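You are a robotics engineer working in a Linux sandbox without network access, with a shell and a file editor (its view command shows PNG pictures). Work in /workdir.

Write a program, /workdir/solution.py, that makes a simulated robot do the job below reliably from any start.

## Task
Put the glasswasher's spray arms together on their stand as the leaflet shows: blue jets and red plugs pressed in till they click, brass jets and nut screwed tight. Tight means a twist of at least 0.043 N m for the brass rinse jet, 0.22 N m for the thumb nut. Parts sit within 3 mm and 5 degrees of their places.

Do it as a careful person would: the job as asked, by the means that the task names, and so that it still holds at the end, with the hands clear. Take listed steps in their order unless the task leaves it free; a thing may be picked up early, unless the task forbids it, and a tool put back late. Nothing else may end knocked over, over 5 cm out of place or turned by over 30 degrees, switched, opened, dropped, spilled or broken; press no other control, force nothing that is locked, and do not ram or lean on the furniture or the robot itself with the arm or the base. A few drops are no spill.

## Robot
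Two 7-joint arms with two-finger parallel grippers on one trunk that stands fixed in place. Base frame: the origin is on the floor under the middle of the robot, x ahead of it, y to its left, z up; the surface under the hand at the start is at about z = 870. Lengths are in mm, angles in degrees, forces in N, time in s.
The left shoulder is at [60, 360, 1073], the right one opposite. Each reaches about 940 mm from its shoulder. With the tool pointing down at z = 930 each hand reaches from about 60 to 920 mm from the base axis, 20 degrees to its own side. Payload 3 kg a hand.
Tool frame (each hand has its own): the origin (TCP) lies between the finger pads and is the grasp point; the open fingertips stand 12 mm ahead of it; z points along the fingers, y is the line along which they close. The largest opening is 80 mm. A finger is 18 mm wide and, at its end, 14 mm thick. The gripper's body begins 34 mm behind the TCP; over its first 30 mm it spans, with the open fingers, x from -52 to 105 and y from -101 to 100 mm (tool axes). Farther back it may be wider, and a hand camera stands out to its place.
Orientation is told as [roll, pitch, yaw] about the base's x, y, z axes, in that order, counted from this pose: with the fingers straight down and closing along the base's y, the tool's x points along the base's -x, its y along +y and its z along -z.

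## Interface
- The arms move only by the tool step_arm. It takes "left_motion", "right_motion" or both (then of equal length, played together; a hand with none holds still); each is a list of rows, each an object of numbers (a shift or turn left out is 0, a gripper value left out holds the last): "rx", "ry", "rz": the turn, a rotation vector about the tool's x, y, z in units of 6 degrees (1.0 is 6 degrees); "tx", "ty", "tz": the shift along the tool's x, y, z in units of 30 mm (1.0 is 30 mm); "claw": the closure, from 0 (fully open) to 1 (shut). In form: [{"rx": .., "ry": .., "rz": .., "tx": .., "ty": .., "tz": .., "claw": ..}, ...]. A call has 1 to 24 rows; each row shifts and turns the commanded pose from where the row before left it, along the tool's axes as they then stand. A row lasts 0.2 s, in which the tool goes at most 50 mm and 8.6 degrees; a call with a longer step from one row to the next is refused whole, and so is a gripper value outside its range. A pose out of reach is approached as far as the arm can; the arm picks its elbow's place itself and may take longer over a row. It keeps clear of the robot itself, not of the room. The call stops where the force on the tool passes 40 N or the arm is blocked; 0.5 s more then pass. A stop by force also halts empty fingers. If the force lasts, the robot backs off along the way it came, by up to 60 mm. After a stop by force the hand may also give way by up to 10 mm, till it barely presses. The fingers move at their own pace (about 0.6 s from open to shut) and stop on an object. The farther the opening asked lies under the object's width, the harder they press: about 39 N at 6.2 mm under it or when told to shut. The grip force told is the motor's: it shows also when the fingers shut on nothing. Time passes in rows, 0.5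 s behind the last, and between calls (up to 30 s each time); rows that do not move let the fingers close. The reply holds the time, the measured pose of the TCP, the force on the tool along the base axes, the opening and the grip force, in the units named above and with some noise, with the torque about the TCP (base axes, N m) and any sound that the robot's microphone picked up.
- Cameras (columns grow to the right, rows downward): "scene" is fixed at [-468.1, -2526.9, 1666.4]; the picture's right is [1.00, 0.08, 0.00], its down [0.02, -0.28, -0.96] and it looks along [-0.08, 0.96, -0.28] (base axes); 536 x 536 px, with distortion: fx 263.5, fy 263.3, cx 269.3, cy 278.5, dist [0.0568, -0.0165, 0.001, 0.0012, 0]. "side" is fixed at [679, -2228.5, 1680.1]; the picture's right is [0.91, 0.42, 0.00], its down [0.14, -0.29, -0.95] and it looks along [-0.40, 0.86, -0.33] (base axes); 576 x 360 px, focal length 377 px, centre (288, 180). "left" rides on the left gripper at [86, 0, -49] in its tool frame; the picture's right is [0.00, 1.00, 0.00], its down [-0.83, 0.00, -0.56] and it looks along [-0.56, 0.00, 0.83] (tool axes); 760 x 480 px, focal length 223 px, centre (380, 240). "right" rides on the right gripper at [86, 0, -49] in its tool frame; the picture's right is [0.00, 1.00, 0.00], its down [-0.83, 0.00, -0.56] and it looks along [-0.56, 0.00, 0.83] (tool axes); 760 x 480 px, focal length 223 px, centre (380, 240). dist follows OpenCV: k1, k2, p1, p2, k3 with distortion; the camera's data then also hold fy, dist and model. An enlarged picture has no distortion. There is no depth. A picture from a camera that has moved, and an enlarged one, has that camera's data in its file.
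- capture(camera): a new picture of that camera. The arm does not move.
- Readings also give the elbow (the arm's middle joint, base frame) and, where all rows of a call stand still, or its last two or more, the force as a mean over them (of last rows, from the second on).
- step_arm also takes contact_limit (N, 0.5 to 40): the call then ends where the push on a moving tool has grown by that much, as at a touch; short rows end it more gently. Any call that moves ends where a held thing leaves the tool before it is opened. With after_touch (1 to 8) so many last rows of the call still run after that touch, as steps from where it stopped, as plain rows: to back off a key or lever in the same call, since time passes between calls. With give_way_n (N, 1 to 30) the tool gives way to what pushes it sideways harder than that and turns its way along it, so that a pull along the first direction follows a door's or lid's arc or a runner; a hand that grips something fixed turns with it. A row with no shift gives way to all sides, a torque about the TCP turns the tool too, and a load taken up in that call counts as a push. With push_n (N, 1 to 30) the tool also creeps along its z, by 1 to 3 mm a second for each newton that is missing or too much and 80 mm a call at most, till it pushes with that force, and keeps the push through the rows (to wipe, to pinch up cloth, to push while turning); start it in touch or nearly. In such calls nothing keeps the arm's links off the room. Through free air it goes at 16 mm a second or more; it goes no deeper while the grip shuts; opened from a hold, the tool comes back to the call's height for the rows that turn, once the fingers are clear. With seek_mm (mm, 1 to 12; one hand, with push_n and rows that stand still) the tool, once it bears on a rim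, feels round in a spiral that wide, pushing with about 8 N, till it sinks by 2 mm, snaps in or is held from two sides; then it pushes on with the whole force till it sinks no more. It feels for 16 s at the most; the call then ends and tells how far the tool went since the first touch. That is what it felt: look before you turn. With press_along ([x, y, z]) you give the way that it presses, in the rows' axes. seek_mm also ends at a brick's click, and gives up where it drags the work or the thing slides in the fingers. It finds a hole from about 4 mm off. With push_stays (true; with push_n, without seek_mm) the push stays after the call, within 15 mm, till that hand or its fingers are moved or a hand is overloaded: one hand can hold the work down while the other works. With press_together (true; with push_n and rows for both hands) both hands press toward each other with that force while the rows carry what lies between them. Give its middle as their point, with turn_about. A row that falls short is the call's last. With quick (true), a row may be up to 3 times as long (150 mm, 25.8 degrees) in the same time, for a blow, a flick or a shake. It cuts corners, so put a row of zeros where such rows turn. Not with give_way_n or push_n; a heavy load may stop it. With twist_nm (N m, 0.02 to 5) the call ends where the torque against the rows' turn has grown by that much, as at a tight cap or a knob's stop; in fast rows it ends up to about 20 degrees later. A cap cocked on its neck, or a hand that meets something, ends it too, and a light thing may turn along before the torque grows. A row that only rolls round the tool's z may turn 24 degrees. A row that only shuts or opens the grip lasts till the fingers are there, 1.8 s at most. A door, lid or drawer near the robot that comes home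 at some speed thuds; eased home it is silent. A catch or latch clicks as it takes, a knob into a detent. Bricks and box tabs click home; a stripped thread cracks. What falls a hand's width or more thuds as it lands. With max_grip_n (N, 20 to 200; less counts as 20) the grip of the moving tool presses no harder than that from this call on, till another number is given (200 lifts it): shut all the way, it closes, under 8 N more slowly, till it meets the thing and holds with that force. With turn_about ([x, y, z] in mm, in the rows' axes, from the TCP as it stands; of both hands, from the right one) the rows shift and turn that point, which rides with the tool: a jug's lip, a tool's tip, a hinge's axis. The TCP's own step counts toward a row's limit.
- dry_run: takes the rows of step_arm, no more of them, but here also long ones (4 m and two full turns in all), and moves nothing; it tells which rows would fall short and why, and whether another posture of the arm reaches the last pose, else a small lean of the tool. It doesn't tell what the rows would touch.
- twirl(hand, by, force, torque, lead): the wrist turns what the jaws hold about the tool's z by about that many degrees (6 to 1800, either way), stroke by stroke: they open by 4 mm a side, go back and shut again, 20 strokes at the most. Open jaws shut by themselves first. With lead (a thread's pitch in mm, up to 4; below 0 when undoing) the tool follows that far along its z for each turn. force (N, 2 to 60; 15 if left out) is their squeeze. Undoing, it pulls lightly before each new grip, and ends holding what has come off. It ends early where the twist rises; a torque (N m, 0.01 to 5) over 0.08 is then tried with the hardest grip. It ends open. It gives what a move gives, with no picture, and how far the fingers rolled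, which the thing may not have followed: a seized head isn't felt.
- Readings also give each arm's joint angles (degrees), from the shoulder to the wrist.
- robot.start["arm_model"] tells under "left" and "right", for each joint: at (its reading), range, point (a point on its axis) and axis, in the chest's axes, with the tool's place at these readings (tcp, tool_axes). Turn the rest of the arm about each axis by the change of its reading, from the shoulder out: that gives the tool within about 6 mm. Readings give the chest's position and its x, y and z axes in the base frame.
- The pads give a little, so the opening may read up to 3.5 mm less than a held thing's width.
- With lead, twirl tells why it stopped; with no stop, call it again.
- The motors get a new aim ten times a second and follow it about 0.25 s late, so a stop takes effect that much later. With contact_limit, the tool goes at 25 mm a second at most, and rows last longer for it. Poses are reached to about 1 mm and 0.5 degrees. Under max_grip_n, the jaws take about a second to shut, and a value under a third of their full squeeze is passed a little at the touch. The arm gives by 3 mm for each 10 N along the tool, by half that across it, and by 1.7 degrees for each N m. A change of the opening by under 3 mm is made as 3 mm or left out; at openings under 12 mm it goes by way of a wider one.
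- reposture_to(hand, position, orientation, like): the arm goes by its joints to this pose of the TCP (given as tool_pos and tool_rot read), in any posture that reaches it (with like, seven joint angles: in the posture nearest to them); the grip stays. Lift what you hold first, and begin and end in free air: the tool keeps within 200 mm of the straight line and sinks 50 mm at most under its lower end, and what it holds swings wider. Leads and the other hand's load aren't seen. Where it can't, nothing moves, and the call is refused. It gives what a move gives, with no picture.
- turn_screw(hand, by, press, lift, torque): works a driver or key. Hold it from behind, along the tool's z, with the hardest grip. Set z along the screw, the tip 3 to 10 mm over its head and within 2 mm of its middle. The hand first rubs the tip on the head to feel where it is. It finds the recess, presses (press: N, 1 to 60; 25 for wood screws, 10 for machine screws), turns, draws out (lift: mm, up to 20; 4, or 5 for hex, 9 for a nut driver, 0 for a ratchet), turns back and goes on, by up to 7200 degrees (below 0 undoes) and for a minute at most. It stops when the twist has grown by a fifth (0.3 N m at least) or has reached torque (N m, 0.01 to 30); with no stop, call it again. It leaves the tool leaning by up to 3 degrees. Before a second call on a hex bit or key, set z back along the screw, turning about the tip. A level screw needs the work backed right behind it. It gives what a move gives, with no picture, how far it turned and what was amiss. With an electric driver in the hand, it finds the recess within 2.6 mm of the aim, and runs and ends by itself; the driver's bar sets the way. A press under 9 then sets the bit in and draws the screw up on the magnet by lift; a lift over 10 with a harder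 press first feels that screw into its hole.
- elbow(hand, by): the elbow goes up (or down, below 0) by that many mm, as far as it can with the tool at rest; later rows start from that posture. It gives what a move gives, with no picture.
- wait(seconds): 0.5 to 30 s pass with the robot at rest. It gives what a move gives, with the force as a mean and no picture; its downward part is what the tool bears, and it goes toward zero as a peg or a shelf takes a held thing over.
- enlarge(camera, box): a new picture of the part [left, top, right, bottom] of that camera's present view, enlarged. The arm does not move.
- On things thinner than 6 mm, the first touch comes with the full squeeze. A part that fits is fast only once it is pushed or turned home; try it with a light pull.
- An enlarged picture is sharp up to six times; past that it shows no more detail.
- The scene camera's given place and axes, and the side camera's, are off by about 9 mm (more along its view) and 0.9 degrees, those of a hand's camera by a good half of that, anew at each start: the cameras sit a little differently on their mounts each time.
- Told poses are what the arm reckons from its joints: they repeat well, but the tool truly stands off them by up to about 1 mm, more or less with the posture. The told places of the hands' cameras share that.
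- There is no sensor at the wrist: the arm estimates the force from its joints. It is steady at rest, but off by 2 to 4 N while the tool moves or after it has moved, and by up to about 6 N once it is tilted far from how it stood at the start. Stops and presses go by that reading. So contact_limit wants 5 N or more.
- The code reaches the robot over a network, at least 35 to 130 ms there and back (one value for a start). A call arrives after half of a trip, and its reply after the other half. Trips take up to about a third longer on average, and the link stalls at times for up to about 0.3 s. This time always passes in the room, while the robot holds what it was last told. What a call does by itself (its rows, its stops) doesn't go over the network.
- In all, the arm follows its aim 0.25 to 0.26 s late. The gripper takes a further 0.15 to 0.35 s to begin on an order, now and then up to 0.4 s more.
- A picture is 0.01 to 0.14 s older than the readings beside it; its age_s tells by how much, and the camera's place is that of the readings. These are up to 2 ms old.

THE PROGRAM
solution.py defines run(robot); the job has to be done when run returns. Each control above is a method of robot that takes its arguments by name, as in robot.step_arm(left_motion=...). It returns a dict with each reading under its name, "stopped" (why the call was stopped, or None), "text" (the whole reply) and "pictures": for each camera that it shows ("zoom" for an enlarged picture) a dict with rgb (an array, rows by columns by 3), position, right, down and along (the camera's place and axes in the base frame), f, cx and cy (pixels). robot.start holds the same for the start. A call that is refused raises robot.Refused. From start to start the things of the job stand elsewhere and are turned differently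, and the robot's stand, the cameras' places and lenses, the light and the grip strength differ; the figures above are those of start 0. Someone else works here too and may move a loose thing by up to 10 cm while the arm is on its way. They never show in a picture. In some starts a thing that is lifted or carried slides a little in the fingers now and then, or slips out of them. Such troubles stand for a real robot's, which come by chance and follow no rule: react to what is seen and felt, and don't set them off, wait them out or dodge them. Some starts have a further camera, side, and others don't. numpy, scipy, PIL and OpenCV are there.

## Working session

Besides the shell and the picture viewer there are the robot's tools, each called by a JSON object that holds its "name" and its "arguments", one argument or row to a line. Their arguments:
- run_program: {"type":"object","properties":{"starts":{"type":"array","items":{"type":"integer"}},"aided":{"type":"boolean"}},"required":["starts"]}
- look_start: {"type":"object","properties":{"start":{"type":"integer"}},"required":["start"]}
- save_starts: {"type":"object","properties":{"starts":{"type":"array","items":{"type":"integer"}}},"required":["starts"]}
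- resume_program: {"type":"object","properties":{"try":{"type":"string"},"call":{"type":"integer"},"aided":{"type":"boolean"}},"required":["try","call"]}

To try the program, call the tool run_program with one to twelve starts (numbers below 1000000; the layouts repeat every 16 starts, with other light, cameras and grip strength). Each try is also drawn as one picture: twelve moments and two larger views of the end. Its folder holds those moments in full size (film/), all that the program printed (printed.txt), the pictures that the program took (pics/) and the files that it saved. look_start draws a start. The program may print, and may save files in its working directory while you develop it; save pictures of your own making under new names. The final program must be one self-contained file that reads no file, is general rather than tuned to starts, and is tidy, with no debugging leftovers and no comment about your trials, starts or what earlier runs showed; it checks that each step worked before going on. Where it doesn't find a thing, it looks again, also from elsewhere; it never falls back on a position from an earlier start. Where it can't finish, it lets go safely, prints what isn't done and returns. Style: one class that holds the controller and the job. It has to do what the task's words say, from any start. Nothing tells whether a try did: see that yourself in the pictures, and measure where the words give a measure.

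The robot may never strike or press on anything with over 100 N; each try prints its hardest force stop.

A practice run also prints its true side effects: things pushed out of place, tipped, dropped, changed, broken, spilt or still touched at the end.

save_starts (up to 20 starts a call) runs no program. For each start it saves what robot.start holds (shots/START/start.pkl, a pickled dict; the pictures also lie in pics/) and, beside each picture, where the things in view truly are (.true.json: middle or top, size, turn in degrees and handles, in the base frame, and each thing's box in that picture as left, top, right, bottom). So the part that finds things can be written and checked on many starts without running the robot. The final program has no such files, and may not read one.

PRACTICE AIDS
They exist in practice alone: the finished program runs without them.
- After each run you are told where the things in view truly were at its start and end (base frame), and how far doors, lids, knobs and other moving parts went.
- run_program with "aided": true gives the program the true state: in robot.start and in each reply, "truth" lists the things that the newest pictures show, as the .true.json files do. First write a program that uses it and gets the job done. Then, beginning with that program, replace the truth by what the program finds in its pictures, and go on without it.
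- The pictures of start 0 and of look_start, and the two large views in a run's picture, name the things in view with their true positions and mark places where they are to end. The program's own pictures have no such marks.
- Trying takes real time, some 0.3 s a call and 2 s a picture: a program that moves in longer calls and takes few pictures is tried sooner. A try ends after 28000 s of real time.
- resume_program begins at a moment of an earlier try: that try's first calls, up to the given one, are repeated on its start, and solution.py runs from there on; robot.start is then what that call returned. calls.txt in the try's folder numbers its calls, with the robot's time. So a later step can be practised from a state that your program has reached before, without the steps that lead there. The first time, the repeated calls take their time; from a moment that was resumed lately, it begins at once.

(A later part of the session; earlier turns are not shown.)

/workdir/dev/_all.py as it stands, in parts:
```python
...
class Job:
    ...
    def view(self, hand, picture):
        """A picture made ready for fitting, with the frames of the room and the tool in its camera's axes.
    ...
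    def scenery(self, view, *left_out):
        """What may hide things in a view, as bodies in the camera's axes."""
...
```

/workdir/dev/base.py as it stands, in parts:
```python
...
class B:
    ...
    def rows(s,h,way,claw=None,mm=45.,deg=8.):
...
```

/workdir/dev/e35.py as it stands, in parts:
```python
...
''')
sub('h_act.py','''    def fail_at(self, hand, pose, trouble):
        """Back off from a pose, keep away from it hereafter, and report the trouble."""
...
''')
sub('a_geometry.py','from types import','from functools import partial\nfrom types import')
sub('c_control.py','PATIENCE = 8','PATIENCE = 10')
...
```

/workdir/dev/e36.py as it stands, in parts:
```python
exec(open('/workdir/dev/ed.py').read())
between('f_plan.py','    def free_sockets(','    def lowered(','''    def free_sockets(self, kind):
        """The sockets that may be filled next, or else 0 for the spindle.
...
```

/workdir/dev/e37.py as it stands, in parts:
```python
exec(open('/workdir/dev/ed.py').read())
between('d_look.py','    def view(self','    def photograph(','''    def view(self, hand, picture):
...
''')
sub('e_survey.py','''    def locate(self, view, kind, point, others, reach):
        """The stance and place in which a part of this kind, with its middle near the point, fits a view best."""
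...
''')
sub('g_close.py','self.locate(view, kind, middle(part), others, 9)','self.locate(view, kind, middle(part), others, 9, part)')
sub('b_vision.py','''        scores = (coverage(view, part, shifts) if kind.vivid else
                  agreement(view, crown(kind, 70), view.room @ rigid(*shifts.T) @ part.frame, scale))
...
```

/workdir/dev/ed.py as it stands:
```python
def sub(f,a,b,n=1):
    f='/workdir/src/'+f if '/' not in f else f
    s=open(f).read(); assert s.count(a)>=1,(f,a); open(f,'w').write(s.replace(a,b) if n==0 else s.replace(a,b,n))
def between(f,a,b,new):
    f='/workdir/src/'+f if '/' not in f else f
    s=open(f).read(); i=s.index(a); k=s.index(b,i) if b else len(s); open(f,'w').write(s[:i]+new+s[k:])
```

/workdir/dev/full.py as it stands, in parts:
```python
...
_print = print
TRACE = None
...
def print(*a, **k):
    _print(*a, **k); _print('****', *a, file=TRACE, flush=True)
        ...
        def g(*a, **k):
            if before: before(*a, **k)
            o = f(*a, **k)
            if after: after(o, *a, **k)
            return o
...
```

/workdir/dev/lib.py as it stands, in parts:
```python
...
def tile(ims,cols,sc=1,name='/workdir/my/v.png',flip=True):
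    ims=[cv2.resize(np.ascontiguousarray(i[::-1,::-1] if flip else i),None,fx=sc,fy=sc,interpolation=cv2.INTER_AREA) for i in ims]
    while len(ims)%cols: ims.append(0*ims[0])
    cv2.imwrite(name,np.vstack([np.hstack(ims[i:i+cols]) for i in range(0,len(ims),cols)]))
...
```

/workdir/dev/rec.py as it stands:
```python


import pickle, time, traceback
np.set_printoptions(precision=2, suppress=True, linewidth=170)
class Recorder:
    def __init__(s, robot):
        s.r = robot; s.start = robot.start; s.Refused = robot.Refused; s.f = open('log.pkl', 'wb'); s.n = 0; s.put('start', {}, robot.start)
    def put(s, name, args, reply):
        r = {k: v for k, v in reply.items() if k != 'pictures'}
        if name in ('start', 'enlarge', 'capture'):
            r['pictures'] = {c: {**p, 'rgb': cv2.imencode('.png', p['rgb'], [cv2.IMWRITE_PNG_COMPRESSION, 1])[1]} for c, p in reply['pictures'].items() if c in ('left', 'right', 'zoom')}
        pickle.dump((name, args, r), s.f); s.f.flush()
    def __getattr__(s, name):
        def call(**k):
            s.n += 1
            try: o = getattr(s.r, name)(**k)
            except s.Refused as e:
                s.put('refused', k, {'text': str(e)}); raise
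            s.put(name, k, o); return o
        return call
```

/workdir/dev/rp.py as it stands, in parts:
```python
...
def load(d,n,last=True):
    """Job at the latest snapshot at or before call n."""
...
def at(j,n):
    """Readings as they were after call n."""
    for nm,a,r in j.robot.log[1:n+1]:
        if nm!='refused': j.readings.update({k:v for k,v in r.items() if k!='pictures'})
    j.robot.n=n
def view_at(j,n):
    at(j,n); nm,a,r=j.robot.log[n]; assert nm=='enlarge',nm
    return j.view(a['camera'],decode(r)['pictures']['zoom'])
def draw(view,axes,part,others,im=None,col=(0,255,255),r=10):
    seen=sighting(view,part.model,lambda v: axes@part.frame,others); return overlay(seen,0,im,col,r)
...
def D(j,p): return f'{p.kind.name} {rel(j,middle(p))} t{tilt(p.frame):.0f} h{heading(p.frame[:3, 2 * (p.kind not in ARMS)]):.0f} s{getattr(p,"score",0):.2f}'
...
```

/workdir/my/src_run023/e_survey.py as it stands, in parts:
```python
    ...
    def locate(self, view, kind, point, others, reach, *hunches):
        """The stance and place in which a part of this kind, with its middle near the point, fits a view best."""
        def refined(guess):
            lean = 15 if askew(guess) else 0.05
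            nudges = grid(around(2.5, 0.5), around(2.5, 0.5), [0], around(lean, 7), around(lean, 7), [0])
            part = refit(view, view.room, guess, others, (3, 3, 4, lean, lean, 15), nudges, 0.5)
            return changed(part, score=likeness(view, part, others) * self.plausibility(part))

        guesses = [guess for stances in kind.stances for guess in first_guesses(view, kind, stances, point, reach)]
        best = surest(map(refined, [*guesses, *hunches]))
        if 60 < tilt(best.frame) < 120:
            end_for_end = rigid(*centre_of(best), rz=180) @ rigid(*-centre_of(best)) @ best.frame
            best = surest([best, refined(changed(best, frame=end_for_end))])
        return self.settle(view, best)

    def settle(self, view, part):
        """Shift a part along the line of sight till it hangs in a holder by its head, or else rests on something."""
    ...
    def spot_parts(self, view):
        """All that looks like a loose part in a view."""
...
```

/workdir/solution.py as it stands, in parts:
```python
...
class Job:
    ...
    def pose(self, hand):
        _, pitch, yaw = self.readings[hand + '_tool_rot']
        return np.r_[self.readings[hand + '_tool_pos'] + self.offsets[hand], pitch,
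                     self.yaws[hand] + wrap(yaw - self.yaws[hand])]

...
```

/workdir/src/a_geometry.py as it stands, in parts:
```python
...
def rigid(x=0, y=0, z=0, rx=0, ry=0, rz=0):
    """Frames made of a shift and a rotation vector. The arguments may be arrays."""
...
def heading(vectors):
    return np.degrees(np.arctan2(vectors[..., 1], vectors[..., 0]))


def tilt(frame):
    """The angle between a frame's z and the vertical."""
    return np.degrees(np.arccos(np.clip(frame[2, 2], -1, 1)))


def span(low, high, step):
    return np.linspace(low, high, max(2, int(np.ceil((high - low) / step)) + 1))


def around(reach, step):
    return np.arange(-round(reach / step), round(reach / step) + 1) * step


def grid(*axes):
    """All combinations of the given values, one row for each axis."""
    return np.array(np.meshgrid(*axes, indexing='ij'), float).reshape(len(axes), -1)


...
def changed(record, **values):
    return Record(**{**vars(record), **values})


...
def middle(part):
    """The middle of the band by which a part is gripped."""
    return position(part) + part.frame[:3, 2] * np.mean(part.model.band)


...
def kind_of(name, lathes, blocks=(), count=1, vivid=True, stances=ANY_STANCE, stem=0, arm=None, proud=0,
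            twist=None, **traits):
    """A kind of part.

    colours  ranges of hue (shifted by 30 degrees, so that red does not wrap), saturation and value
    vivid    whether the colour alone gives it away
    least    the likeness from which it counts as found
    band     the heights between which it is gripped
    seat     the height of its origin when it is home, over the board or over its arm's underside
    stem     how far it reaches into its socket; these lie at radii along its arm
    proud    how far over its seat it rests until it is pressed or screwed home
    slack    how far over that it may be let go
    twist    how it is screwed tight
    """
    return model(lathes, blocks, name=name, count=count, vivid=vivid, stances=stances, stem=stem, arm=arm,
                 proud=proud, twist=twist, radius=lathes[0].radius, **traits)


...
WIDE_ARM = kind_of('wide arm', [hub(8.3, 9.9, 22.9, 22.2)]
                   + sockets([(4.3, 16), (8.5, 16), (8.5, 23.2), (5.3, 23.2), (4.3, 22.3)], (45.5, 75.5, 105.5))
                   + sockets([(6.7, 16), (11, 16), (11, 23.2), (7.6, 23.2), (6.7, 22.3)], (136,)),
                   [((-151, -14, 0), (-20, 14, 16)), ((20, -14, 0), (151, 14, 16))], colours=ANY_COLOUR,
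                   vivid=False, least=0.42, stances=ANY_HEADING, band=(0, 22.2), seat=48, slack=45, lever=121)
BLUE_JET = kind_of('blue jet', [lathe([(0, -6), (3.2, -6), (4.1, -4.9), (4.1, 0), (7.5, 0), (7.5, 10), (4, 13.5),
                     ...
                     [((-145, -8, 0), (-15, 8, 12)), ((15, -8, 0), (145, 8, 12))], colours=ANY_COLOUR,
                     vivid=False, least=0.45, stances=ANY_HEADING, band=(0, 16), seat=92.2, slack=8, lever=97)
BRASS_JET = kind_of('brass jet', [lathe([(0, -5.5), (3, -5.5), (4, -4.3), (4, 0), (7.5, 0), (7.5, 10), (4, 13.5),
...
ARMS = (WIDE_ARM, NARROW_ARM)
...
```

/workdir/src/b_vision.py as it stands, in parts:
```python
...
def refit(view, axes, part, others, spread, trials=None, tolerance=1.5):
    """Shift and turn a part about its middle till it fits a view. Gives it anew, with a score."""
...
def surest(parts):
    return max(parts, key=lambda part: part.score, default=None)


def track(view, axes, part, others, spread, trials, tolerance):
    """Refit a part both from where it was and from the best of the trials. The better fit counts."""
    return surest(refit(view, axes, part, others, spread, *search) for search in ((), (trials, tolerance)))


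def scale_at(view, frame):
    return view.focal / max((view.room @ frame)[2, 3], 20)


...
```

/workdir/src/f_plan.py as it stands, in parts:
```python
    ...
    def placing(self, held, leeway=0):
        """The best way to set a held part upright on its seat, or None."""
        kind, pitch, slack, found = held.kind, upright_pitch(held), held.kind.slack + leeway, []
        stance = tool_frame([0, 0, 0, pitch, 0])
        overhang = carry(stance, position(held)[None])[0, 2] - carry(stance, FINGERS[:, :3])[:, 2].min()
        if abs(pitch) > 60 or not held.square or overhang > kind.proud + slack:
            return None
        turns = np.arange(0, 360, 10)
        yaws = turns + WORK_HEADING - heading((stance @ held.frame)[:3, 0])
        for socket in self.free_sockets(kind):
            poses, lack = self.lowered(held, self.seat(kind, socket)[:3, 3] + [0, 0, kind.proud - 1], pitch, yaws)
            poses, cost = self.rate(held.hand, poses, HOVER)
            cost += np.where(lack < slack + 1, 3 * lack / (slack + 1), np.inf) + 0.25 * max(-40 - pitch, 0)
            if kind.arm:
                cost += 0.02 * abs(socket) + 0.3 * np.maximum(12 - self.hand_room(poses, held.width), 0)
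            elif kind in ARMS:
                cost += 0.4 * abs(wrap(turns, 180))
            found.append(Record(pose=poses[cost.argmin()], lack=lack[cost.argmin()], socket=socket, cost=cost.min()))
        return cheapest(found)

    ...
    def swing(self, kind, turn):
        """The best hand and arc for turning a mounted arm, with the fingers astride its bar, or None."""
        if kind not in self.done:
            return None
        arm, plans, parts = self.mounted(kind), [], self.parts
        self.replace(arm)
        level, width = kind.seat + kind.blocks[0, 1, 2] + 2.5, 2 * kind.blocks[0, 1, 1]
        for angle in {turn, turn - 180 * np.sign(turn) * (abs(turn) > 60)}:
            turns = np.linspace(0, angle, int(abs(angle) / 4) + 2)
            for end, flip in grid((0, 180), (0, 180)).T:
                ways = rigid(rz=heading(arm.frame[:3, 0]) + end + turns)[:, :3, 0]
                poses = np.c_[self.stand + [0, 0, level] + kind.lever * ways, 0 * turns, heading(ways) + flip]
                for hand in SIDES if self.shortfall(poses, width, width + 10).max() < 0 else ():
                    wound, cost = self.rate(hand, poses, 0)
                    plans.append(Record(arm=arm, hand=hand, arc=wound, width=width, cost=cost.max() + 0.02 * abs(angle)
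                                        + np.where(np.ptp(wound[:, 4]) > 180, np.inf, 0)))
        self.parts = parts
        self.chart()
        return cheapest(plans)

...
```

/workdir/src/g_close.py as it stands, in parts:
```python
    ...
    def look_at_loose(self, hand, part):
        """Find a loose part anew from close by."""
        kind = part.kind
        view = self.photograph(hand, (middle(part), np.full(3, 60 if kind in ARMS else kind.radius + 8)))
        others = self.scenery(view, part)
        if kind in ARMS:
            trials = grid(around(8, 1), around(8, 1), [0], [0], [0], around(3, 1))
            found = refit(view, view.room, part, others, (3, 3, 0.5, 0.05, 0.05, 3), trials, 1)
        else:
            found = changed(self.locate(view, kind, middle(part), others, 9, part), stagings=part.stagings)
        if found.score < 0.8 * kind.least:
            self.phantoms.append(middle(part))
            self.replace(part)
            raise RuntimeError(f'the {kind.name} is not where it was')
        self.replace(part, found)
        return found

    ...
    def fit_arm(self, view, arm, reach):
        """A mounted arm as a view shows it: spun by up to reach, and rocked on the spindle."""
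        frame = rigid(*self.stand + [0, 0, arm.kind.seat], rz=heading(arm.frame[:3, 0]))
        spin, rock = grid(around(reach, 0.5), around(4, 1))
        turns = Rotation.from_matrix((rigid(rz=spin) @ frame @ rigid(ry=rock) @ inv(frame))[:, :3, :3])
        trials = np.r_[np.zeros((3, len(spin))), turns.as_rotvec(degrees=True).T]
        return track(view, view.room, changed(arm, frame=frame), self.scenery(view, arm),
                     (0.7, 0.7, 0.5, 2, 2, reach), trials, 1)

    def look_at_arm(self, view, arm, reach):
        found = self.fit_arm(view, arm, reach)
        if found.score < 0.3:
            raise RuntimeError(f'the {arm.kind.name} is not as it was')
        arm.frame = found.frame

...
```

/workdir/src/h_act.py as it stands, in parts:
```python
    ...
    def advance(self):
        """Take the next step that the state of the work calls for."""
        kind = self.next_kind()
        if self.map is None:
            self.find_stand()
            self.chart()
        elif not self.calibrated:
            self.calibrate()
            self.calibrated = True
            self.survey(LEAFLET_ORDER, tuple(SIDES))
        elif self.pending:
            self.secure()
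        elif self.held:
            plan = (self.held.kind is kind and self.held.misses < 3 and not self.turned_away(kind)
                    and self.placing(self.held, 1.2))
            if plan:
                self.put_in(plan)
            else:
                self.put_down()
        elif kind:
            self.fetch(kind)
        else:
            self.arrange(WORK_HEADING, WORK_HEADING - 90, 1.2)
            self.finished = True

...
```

View /workdir/my/v.png

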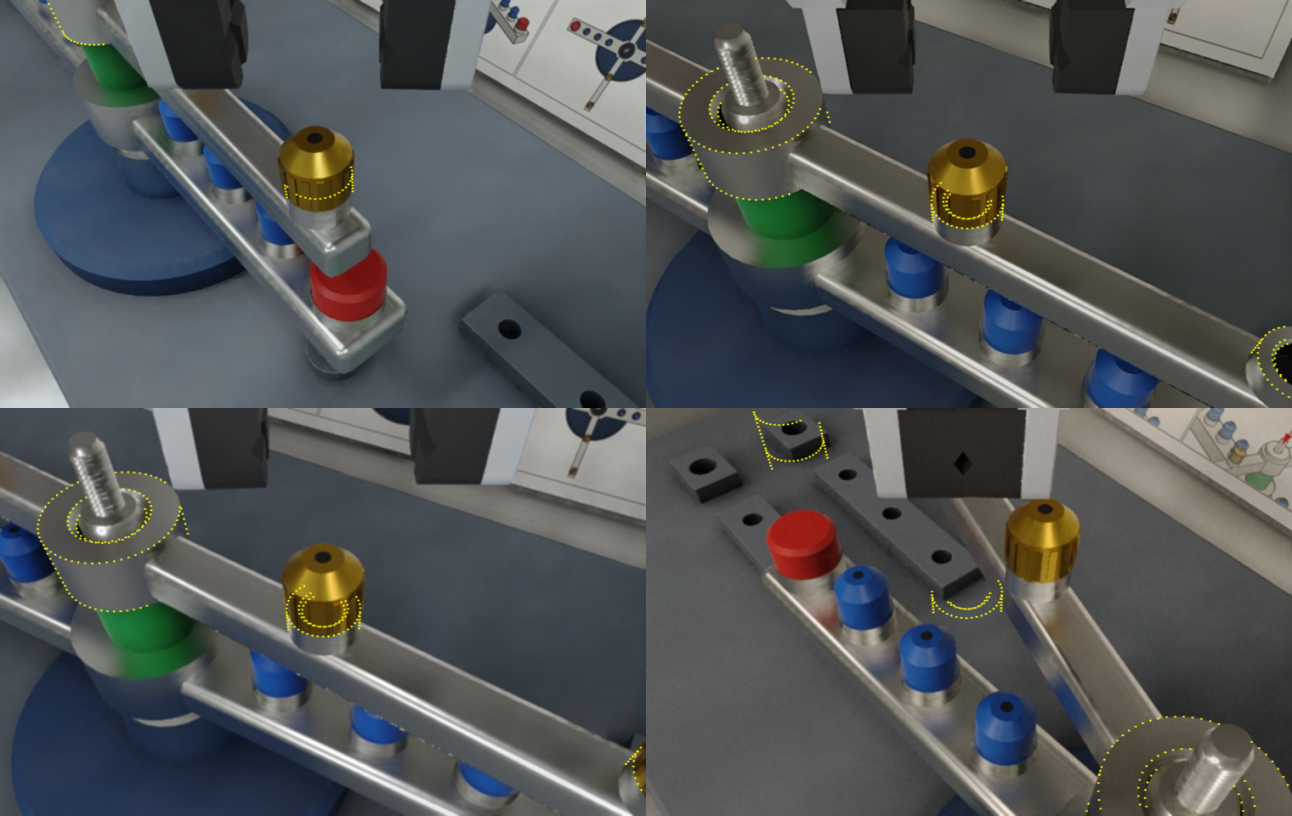

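```bash
cd /workdir && export OMP_NUM_THREADS=1 && cp -r src my/src_run029 && cat > /tmp/e.py <<'EOF'
exec(open('/workdir/dev/ed.py').read())
sub('a_geometry.py', "band=(0, 22.2), seat=48, slack=45, lever=121)", "band=(0, 22.2), seat=48, slack=45, lever=121,\n                   lag=0.3)")
sub('a_geometry.py', "band=(0, 16), seat=92.2, slack=8, lever=97)", "band=(0, 16), seat=92.2, slack=8, lever=97,\n                     lag=1.1)")
sub('a_geometry.py', """    twist    how it is screwed tight
""", """    twist    how it is screwed tight
    lever    how far from its hub an arm is pushed round, and lag the angle by which it trails the fingers
""")
sub('f_plan.py', "turns = np.linspace(0, angle, int(abs(angle) / 4) + 2)", "turns = np.linspace(0, angle + kind.lag * np.sign(angle), int(abs(angle) / 4) + 2)")
sub('h_act.py', "WORK_HEADING - 90, 1.2)", "WORK_HEADING - 90, 1)")
sub('b_vision.py', '''def scale_at(view, frame):''', '''def swayed(arm, spin, rock):
    """The rotation vectors, as columns, that spin an arm about the vertical and raise one of its ends."""
    turns = rigid(rz=spin) @ arm.frame @ rigid(ry=rock) @ inv(arm.frame)
    return Rotation.from_matrix(turns[:, :3, :3]).as_rotvec(degrees=True).T


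def propped(view, arm, others):
    """Refit a loose arm in case it lies with an end up on something. Its score is marked down for that freedom."""
    for reach in (1, 0.3):
        sight = middle(arm) - inv(view.room)[:3, 3]
        lift, spin, rock = grid(reach * span(-10, 34, 2), reach * around(12, 1), reach * around(14, 1))
        trials = np.r_[np.outer(sight / sight[2], lift), swayed(arm, spin, rock)]
        arm = refit(view, view.room, arm, others, (4, 4, 8, 4, 4, 4), trials, 2 * reach)
    return changed(arm, score=0.85 * arm.score)


def scale_at(view, frame):''')
between('g_close.py', "        frame = rigid(*self.stand + [0, 0, arm.kind.seat]", "    def look_at_arm(", '''        level = changed(arm, frame=rigid(*self.stand + [0, 0, arm.kind.seat], rz=heading(arm.frame[:3, 0])))
        turns = swayed(level, *grid(around(reach, 0.5), around(4, 1)))
        return track(view, view.room, level, self.scenery(view, arm), (0.7, 0.7, 0.5, 2, 2, reach),
                     np.r_[0 * turns, turns], 1)

''')
sub('g_close.py', '''(3, 3, 0.5, 0.05, 0.05, 3), trials, 1)
''', '''(3, 3, 0.5, 0.05, 0.05, 3), trials, 1)
            found = surest([found, propped(view, found, others)])
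''')
sub('e_survey.py', '''        if 60 < tilt(best.frame) < 120:
''', '''        if kind in ARMS:
            return surest([self.settle(view, best), propped(view, best, others)])
        if 60 < tilt(best.frame) < 120:
''')
EOF
python /tmp/e.py; cat > /tmp/t.py <<'EOF'
exec(open('/workdir/dev/rp.py').read())
ims=[]
j=load('029_start34',84,False)
def P(p): return D(j,p)+f' lean{np.degrees(p.frame[2,0]):.1f}/{np.degrees(p.frame[2,1]):.1f}'
j.held=None
v=view_at(j,96); t=time.time(); f=[p for p in j.spot_parts(v) if p.kind in ARMS]; print(time.time()-t); [print(P(p)) for p in f]
arm=surest([p for p in f if p.kind is WIDE_ARM]); ims.append(draw(v,v.room,arm,j.scenery(v,arm),r=8))
j.parts.append(arm); at(j,100); a=j.look_at_loose('left',arm); print(P(a)); v=view_at(j,101); ims.append(draw(v,v.room,a,j.scenery(v,a),r=8))
tile(ims,2,0.85)
EOF
python /tmp/t.py
```

```text
9.78726863861084
wide arm [101.3, 101.5, 17.0] t11 h94 s0.65 lean0.7/11.3
wide arm [102.9, 101.3, 16.1] t11 h94 s0.69 lean0.7/11.3
```

View /workdir/my/v.png

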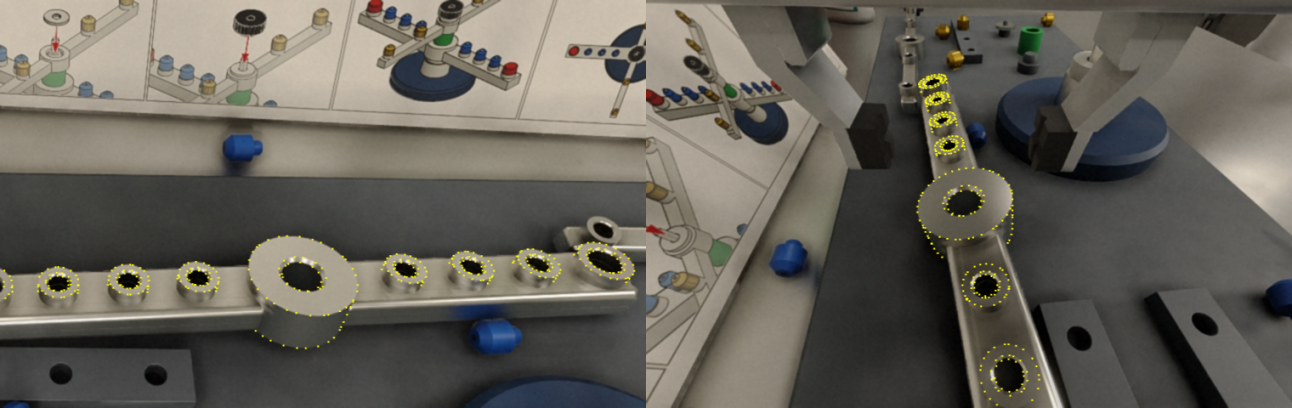

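```bash
cd /workdir && cat > dev/drop.py <<'EOF'

# practice harness: lets carried things fall at random moments
import random
ARM_DROPS, OTHER = 3, 0.45
_watch = watch
def watch(j):
    _watch(j)
    rnd = random.Random(int(j.robot.start['pictures']['left']['rgb'].sum()))
    st = Record(armed=False, n={}, travelling=False)
    pick, command, move, travel = j.pick, j.command, j.move, j.travel
    def pick2(g):
        pick(g); k = g.part.kind; c = st.n.get((k.name, len(j.done)), 0)
        st.armed = c < ARM_DROPS if k in ARMS else c < 1 and rnd.random() < (OTHER if k.stem else 0.9)
    def travel2(hand, goal):
        st.hand = hand; st.travelling = bool(j.held) and j.held.hand == hand
        try: travel(hand, goal)
        finally: st.travelling = False
    def command2(name, **k):
        if st.armed and st.travelling and j.held and name == 'step_arm' and j.held.hand + '_motion' in k:
            h = j.held.hand; rows = k[h + '_motion']; st.armed = False
            key = j.held.kind.name, len(j.done); st.n[key] = st.n.get(key, 0) + 1
            i = rnd.randrange(len(rows)); rows = [dict(r) for r in rows[:i + 3]] + [{}] * 2
            rows[i]['claw'] = float(np.clip(1 - (j.held.width + 7) / 80, 0, 1))
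            r = command(name, **{h + '_motion': rows[:24]})
            _print(f'DROP {j.held.kind.name} row {i}/{len(k[h + "_motion"])} at', np.r_[j.pose(h)[:3] - j.stand].round(0), file=TRACE, flush=True)
            r = command(name, **{h + '_motion': [{'claw': 1.0}]})
            return {**r, 'stopped': 'dropped on purpose'}
        return command(name, **k)
    j.pick, j.command, j.travel = pick2, command2, travel2
EOF
cat src/[a-z]_*.py dev/rec.py dev/full.py dev/drop.py > solution.py && python -m py_compile solution.py
```

```text
(no output)
```

{"name": "run_program", "arguments": {
  "starts": [8,9,10,11],
  "aided": true
}}

```text
start 8: the program ran to its end; ended at 4138 s after 1385 calls; force stops 0; side effects: none; picture: runs/030_start8/film.png
truly, at the start (base frame, mm): thrust ring middle [710.0, -250.0, 891.0], turned -90.0 degrees; wide wash arm middle [840.0, 55.0, 889.0], turned -90.0 degrees; spacer sleeve middle [861.0, -131.0, 889.0], turned 101.0 degrees; narrow rinse arm middle [840.0, -305.0, 887.0], turned -90.0 degrees; spindle washer middle [710.0, -375.0, 888.0], turned -90.0 degrees; push-in jet middle [635.0, 71.0, 885.0], turned 147.0 degrees; push-in jet middle [651.0, 29.0, 885.0], turned 147.0 degrees; push-in jet middle [795.0, -27.0, 885.0], turned 175.0 degrees; push-in jet middle [633.0, 133.0, 885.0], turned -109.0 degrees; push-in jet middle [665.0, 158.0, 885.0], turned -139.0 degrees; push-in jet middle [793.0, -93.0, 885.0], turned 149.0 degrees; flush plug middle [715.0, 175.0, 889.0], turned -90.0 degrees; flush plug middle [770.0, 175.0, 889.0], turned -90.0 degrees; brass rinse jet middle [900.0, -299.0, 877.0], turned -97.0 degrees; brass rinse jet middle [935.0, -312.0, 877.0], turned -127.0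 degrees; brass rinse jet middle [628.0, -302.0, 885.0], turned -65.0 degrees
truly, at the end (base frame, mm): thrust ring middle [705.0, -125.0, 922.0], turned -80.0 degrees; wide wash arm middle [705.0, -125.0, 937.0], turned 90.0 degrees; spacer sleeve middle [705.0, -125.0, 959.0], turned 91.0 degrees; narrow rinse arm middle [705.0, -125.0, 979.0], turned -180.0 degrees; spindle washer middle [705.0, -125.0, 989.0], turned 1.0 degrees; push-in jet middle [705.0, -49.0, 953.0], turned 118.0 degrees; push-in jet middle [705.0, -19.0, 953.0], turned 52.0 degrees; push-in jet middle [705.0, -171.0, 953.0], turned -88.0 degrees; push-in jet middle [705.0, -201.0, 953.0], turned -120.0 degrees; push-in jet middle [705.0, -79.0, 953.0], turned -167.0 degrees; push-in jet middle [705.0, -231.0, 953.0], turned -177.0 degrees; flush plug middle [705.0, 12.0, 951.0], turned -102.0 degrees; flush plug middle [705.0, -262.0, 951.0], turned 109.0 degrees; brass rinse jet middle [767.0, -125.0, 993.0], turned 44.0 degrees; brass rinse jet middle [643.0, -125.0, 993.0], turned -90.0 degrees; brass rinse jet middle [573.0, -125.0, 993.0], turned 162.0 degrees
Setback: the right hand did not get through: dropped on purpose.
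Setback: the right hand did not get through: out of reach.
Setback: the right hand did not get through: out of reach.
Setback: the right hand did not get through: dropped on purpose.
Setback: the left hand did not get through: dropped on purpose.
Setback: the right hand was stopped: stopped in row 3 (right hand): the held thing left the tool; the commanded pose is now the measured one.
Setback: the right hand did not get through: dropped on purpose.
Setback: the right hand did not get through: dropped on purpose.
Setback: the wide arm is not where it was.
Setback: no wide arm was to be seen.
Setback: the fingers missed the wide arm.
Setback: the wide arm is not where it was.
Setback: the left hand did not get through: dropped on purpose.
Setback: the right hand did not get through: dropped on purpose.
Setback: the right hand did not get through: dropped on purpose.
Setback: the red plug does not show in its place.
Setback: no red plug was to be reached.
Setback: the right hand did not get through: dropped on purpose.
Setback: the right hand did not get through: dropped on purpose.
Setback: the brass jet has shifted between the fingers.
Setback: the narrow arm spun away under the brass jet.
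Setback: the left hand did not get through: dropped on purpose.
Setback: the brass jet does not show in its place.
Setback: the right hand did not get through: dropped on purpose.
Setback: the right hand did not get through: dropped on purpose.
The spray arms are assembled.
time 4138.0 real 7540 calls 1385

start 9: the program ran to its end; ended at 2326 s after 945 calls; force stops 0; side effects: none; picture: runs/030_start9/film.png
truly, at the start (base frame, mm): thrust ring middle [610.0, -150.0, 891.0], turned -90.0 degrees; wide wash arm middle [740.0, 155.0, 889.0], turned -90.0 degrees; spacer sleeve middle [797.0, -264.0, 885.0], turned 157.0 degrees; narrow rinse arm middle [740.0, -205.0, 887.0], turned -90.0 degrees; spindle washer middle [610.0, -275.0, 888.0], turned -90.0 degrees; push-in jet middle [609.0, 322.0, 885.0], turned -144.0 degrees; push-in jet middle [626.0, 375.0, 877.0], turned 25.0 degrees; push-in jet middle [687.0, 91.0, 886.0], turned 116.0 degrees; push-in jet middle [579.0, 247.0, 885.0], turned 155.0 degrees; push-in jet middle [559.0, 81.0, 885.0], turned 166.0 degrees; push-in jet middle [636.0, 152.0, 885.0], turned 161.0 degrees; flush plug middle [615.0, 275.0, 889.0], turned -90.0 degrees; flush plug middle [670.0, 275.0, 889.0], turned -90.0 degrees; brass rinse jet middle [811.0, -27.0, 877.0], turned -66.0 degrees; brass rinse jet middle [626.0, -224.0, 885.0], turned 77.0 degrees; brass rinse jet middle [565.0, -244.0, 885.0], turned 116.0 degrees
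truly, at the end (base frame, mm): thrust ring middle [504.0, -8.0, 921.0], turned 10.0 degrees; wide wash arm middle [503.0, -9.0, 936.0], turned 14.0 degrees; spacer sleeve middle [500.0, -9.0, 958.0], turned -48.0 degrees; narrow rinse arm middle [541.0, -61.0, 935.0], turned -76.0 degrees; spindle washer middle [610.0, -275.0, 888.0], turned -90.0 degrees; push-in jet middle [428.0, -27.0, 943.0], turned -133.0 degrees; push-in jet middle [574.0, 9.0, 960.0], turned -37.0 degrees; push-in jet middle [399.0, -34.0, 940.0], turned 160.0 degrees; push-in jet middle [457.0, -20.0, 947.0], turned 157.0 degrees; push-in jet middle [603.0, 16.0, 963.0], turned 7.0 degrees; push-in jet middle [545.0, 2.0, 957.0], turned -2.0 degrees; flush plug middle [369.0, -42.0, 935.0], turned -13.0 degrees; flush plug middle [633.0, 24.0, 965.0], turned 60.0 degrees; brass rinse jet middle [811.0, -27.0, 877.0], turned -66.0 degrees; brass rinse jet middle [626.0, -224.0, 886.0], turned 77.0 degrees; brass rinse jet middle [565.0, -244.0, 886.0], turned 116.0 degrees
Setback: the right hand did not get through: dropped on purpose.
Setback: the left hand did not get through: dropped on purpose.
Setback: the left hand did not get through: dropped on purpose.
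Setback: the left hand did not get through: dropped on purpose.
Setback: the wide arm did not go in.
Setback: the right hand did not get through: dropped on purpose.
Setback: the blue jet does not show in its place.
Setback: the left hand did not get through: dropped on purpose.
Setback: the left hand did not get through: dropped on purpose.
Setback: the left hand did not get through: dropped on purpose.
Setback: the red plug does not show in its place.
Setback: the left hand did not get through: dropped on purpose.
Setback: the right hand did not get through: dropped on purpose.
Setback: the green sleeve does not show in its place.
Setback: the right hand did not get through: dropped on purpose.
Setback: the narrow arm does not show in its place.
Setback: no narrow arm was to be reached.
Setback: the narrow arm is not where it was.
Setback: the right hand did not get through: dropped on purpose.
Setback: the wide arm is not as it was.
Setback: the wide arm is not as it was.
Setback: the wide arm is not as it was.
Setback: the wide arm is not as it was.
Setback: the wide arm is not as it was.
Not done: 1 x narrow arm, 4 x brass jet, 1 x washer, 1 x thumb nut, setting the arms crosswise.
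time 2325.7 real 4999 calls 945

start 10: the program ran to its end; ended at 4702 s after 1524 calls; force stops 0; side effects: none; picture: runs/030_start10/film.png
truly, at the start (base frame, mm): thrust ring middle [710.0, -200.0, 891.0], turned -90.0 degrees; wide wash arm middle [842.0, 148.0, 889.0], turned 84.0 degrees; spacer sleeve middle [710.0, -265.0, 889.0], turned -90.0 degrees; narrow rinse arm middle [840.0, -255.0, 887.0], turned -90.0 degrees; spindle washer middle [710.0, -325.0, 888.0], turned -90.0 degrees; push-in jet middle [641.0, 115.0, 885.0], turned 120.0 degrees; push-in jet middle [664.0, 149.0, 886.0], turned -100.0 degrees; push-in jet middle [692.0, 19.0, 885.0], turned 107.0 degrees; push-in jet middle [627.0, 188.0, 886.0], turned -165.0 degrees; push-in jet middle [649.0, 63.0, 886.0], turned -88.0 degrees; push-in jet middle [808.0, 49.0, 885.0], turned 131.0 degrees; flush plug middle [715.0, 225.0, 889.0], turned -90.0 degrees; flush plug middle [770.0, 225.0, 889.0], turned -90.0 degrees; brass rinse jet middle [793.0, -190.0, 885.0], turned 135.0 degrees; brass rinse jet middle [876.0, -291.0, 886.0], turned 179.0 degrees; brass rinse jet middle [570.0, -276.0, 878.0], turned -129.0 degrees
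truly, at the end (base frame, mm): thrust ring middle [705.0, -75.0, 922.0], turned -71.0 degrees; wide wash arm middle [706.0, -75.0, 937.0], turned 90.0 degrees; spacer sleeve middle [705.0, -75.0, 959.0], turned 35.0 degrees; narrow rinse arm middle [592.0, -100.0, 887.0], turned 133.0 degrees; spindle washer middle [710.0, -325.0, 888.0], turned -90.0 degrees; push-in jet middle [706.0, -29.0, 953.0], turned 83.0 degrees; push-in jet middle [707.0, -151.0, 953.0], turned -177.0 degrees; push-in jet middle [706.0, -121.0, 953.0], turned -51.0 degrees; push-in jet middle [706.0, 1.0, 953.0], turned -16.0 degrees; push-in jet middle [705.0, 31.0, 953.0], turned 101.0 degrees; push-in jet middle [707.0, -181.0, 953.0], turned 123.0 degrees; flush plug middle [705.0, 62.0, 951.0], turned -134.0 degrees; flush plug middle [707.0, -212.0, 951.0], turned 135.0 degrees; brass rinse jet middle [793.0, -190.0, 885.0], turned 135.0 degrees; brass rinse jet middle [876.0, -291.0, 886.0], turned 179.0 degrees; brass rinse jet middle [570.0, -276.0, 878.0], turned -129.0 degrees
Setback: the right hand did not get through: dropped on purpose.
Setback: the left hand did not get through: dropped on purpose.
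Setback: the left hand did not get through: dropped on purpose.
Setback: the wide arm is not where it was.
Setback: the left hand did not get through: dropped on purpose.
Setback: the right hand did not get through: dropped on purpose.
Setback: the left hand did not get through: dropped on purpose.
Setback: the blue jet is not home.
Setback: the blue jet is not home.
Setback: the blue jet is not home.
Setback: the right hand did not get through: dropped on purpose.
Setback: the right hand did not get through: dropped on purpose.
Setback: the right hand did not get through: dropped on purpose.
Setback: the left hand did not get through: dropped on purpose.
Setback: the red plug does not show in its place.
Setback: the left hand did not get through: dropped on purpose.
Setback: the right hand did not get through: dropped on purpose.
Setback: the right hand did not get through: dropped on purpose.
Setback: the narrow arm does not show in its place.
Setback: no narrow arm was to be reached.
Setback: the right hand did not get through: dropped on purpose.
Setback: the narrow arm does not show in its place.
Setback: no narrow arm was to be seen.
Setback: no narrow arm was to be seen.
Setback: no narrow arm was to be seen.
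Setback: no narrow arm was to be seen.
Setback: no narrow arm was to be seen.
Not done: 1 x narrow arm, 4 x brass jet, 1 x washer, 1 x thumb nut, setting the arms crosswise.
time 4701.6 real 8471 calls 1524

start 11: the program ran to its end; ended at 4715 s after 1399 calls; force stops 0; side effects: arm jet on the floor; picture: runs/030_start11/film.png
truly, at the start (base frame, mm): thrust ring middle [660.0, -200.0, 891.0], turned -90.0 degrees; wide wash arm middle [790.0, 105.0, 889.0], turned -90.0 degrees; spacer sleeve middle [634.0, -255.0, 889.0], turned -160.0 degrees; narrow rinse arm middle [790.0, -255.0, 887.0], turned -90.0 degrees; spindle washer middle [660.0, -325.0, 888.0], turned -90.0 degrees; push-in jet middle [595.0, 41.0, 885.0], turned 147.0 degrees; push-in jet middle [744.0, 150.0, 885.0], turned 128.0 degrees; push-in jet middle [702.0, 50.0, 885.0], turned 104.0 degrees; push-in jet middle [637.0, 34.0, 885.0], turned -18.0 degrees; push-in jet middle [590.0, 106.0, 885.0], turned -179.0 degrees; push-in jet middle [720.0, 90.0, 891.0], turned -90.0 degrees; flush plug middle [665.0, 225.0, 889.0], turned -90.0 degrees; flush plug middle [720.0, 225.0, 889.0], turned -90.0 degrees; brass rinse jet middle [749.0, -240.0, 885.0], turned 90.0 degrees; brass rinse jet middle [719.0, -171.0, 885.0], turned 100.0 degrees; brass rinse jet middle [625.0, -319.0, 885.0], turned 104.0 degrees
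truly, at the end (base frame, mm): thrust ring middle [655.0, -76.0, 922.0], turned -127.0 degrees; wide wash arm middle [655.0, -76.0, 937.0], turned 90.0 degrees; spacer sleeve middle [634.0, -255.0, 889.0], turned -160.0 degrees; narrow rinse arm middle [790.0, -255.0, 887.0], turned -90.0 degrees; spindle washer middle [660.0, -325.0, 888.0], turned -90.0 degrees; push-in jet middle [655.0, -152.0, 953.0], turned -35.0 degrees; push-in jet middle [655.0, -182.0, 953.0], turned 121.0 degrees; push-in jet middle [655.0, -30.0, 953.0], turned 130.0 degrees; push-in jet middle [353.0, -806.0, 8.0], turned -118.0 degrees; push-in jet middle [655.0, -122.0, 953.0], turned -63.0 degrees; push-in jet middle [487.0, -3.0, 880.0], turned -172.0 degrees; flush plug middle [665.0, 225.0, 889.0], turned -90.0 degrees; flush plug middle [720.0, 225.0, 889.0], turned -90.0 degrees; brass rinse jet middle [743.0, -240.0, 886.0], turned 179.0 degrees; brass rinse jet middle [713.0, -172.0, 886.0], turned -171.0 degrees; brass rinse jet middle [619.0, -321.0, 886.0], turned -166.0 degrees
Setback: the right hand did not get through: dropped on purpose.
Setback: the left hand did not get through: dropped on purpose.
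Setback: the left hand did not get through: dropped on purpose.
Setback: the left hand did not get through: dropped on purpose.
Setback: the blue jet does not show in its place.
Setback: the right hand did not get through: stopped in row 9 (right hand): the held thing left the tool; the commanded pose is now the measured one.
Setback: the left hand did not get through: dropped on purpose.
Setback: the right hand did not get through: dropped on purpose.
Setback: the left hand did not get through: dropped on purpose.
Setback: no blue jet was to be reached.
Setback: the left hand did not get through: dropped on purpose.
Setback: the blue jet is not home.
Setback: the blue jet is not home.
Setback: the blue jet is not home.
Setback: the blue jet is not where it was.
Setback: the blue jet is not home.
Setback: the blue jet is not home.
Setback: the blue jet is not home.
Setback: the blue jet is not where it was.
Not done: 2 x blue jet, 2 x red plug, 1 x green sleeve, 1 x narrow arm, 4 x brass jet, 1 x washer, 1 x thumb nut, setting the arms crosswise.
time 4714.9 real 8805 calls 1399
```

```bash
cd /workdir; cat src/[a-z]_*.py > solution.py; grep -h DROP runs/030_*/trace.txt | awk '{print $2,$3}' | sort | uniq -c; echo; sed -n '/DROP narrow/,$p' runs/030_start9/trace.txt | cut -c1-170
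```

```text
     16 blue jet
      2 brass jet
      3 green sleeve
      5 narrow arm
      5 red plug
      1 thumb nut
      1 washer row
      4 white ring
     10 wide arm

DROP narrow arm row 5/11 at [ 19. -26. 158.]
**** Setback: the right hand did not get through: dropped on purpose.
[847 2073s]   inspect [0. 0. 0.] ['89.7/0.9'] s0.69
[851 2078s]   seat [0.1, -0.4, 92.3] t0.1 h-0.0 s0.59
**** Setback: the narrow arm does not show in its place.
[854 2081s]   inspect [0. 0. 0.] ['89.7/0.7'] s0.63
[868 2123s] SURVEY [605.2 -25.  878.1] missing []
[868 2123s] UNCOVER narrow arm ['narrow arm [56.6, -72.2, 18.5] t3 h88 s0.62']
[873 2163s]   inspect [0. 0. 0.] ['89.7/0.6'] s0.64
[873 2163s] TURN wide arm right [-0.7, -121.0, 66.5, 0.0, 89.7] -> [-86.0, -85.1, 66.5, -0.0, 44.7]
[878 2172s]   lower 1.4 [-0.1, 0.5] [-1.7, -1.5, 3.6] 
[885 2183s]   inspect [0. 0. 0.] ['45.1/0.8'] s0.72
**** Setback: no narrow arm was to be reached.
[888 2185s]   inspect [0. 0. 0.] ['45.1/0.6'] s0.70
[888 2185s] PICK narrow arm [56.6, -72.2, 18.5] t3 h88 s0.62 right [56.6, -72.2, 22.8, -15.0, 108.3] o45 c3
**** Setback: the narrow arm is not where it was.
[895 2198s]   inspect [0. 0. 0.] ['45.1/0.8'] s0.70
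[917 2269s] SURVEY [605.2 -25.  878.1] missing []
[917 2269s] PICK narrow arm [54.1, -66.5, 23.5] t5 h89 s0.49 right [54.1, -66.5, 27.1, 25.0, -70.8] o45 c4
[921 2296s]   seen narrow arm [53.7, -67.4, 23.6] t5 h89 s0.72
[923 2301s]   lower -0.2 [-0.2, -0.1] [-2.0, -1.2, 3.1] 
[925 2304s]   got [53.2, -67.4, 51.7, 25.0, -71.3] w34.2 True
[925 2304s] IN 0 [0.2, -0.5, 102.6, 21.6, 109.9] lack0.0
[927 2309s]   !! step_arm thud None
DROP narrow arm row 14/24 at [-50. -67. 154.]
**** Setback: the right hand did not get through: dropped on purpose.
**** Setback: the wide arm is not as it was.
**** Setback: the wide arm is not as it was.
**** Setback: the wide arm is not as it was.
**** Setback: the wide arm is not as it was.
**** Setback: the wide arm is not as it was.
**** Not done: 1 x narrow arm, 4 x brass jet, 1 x washer, 1 x thumb nut, setting the arms crosswise.
**** time 2325.7 real 4999 calls 945
```

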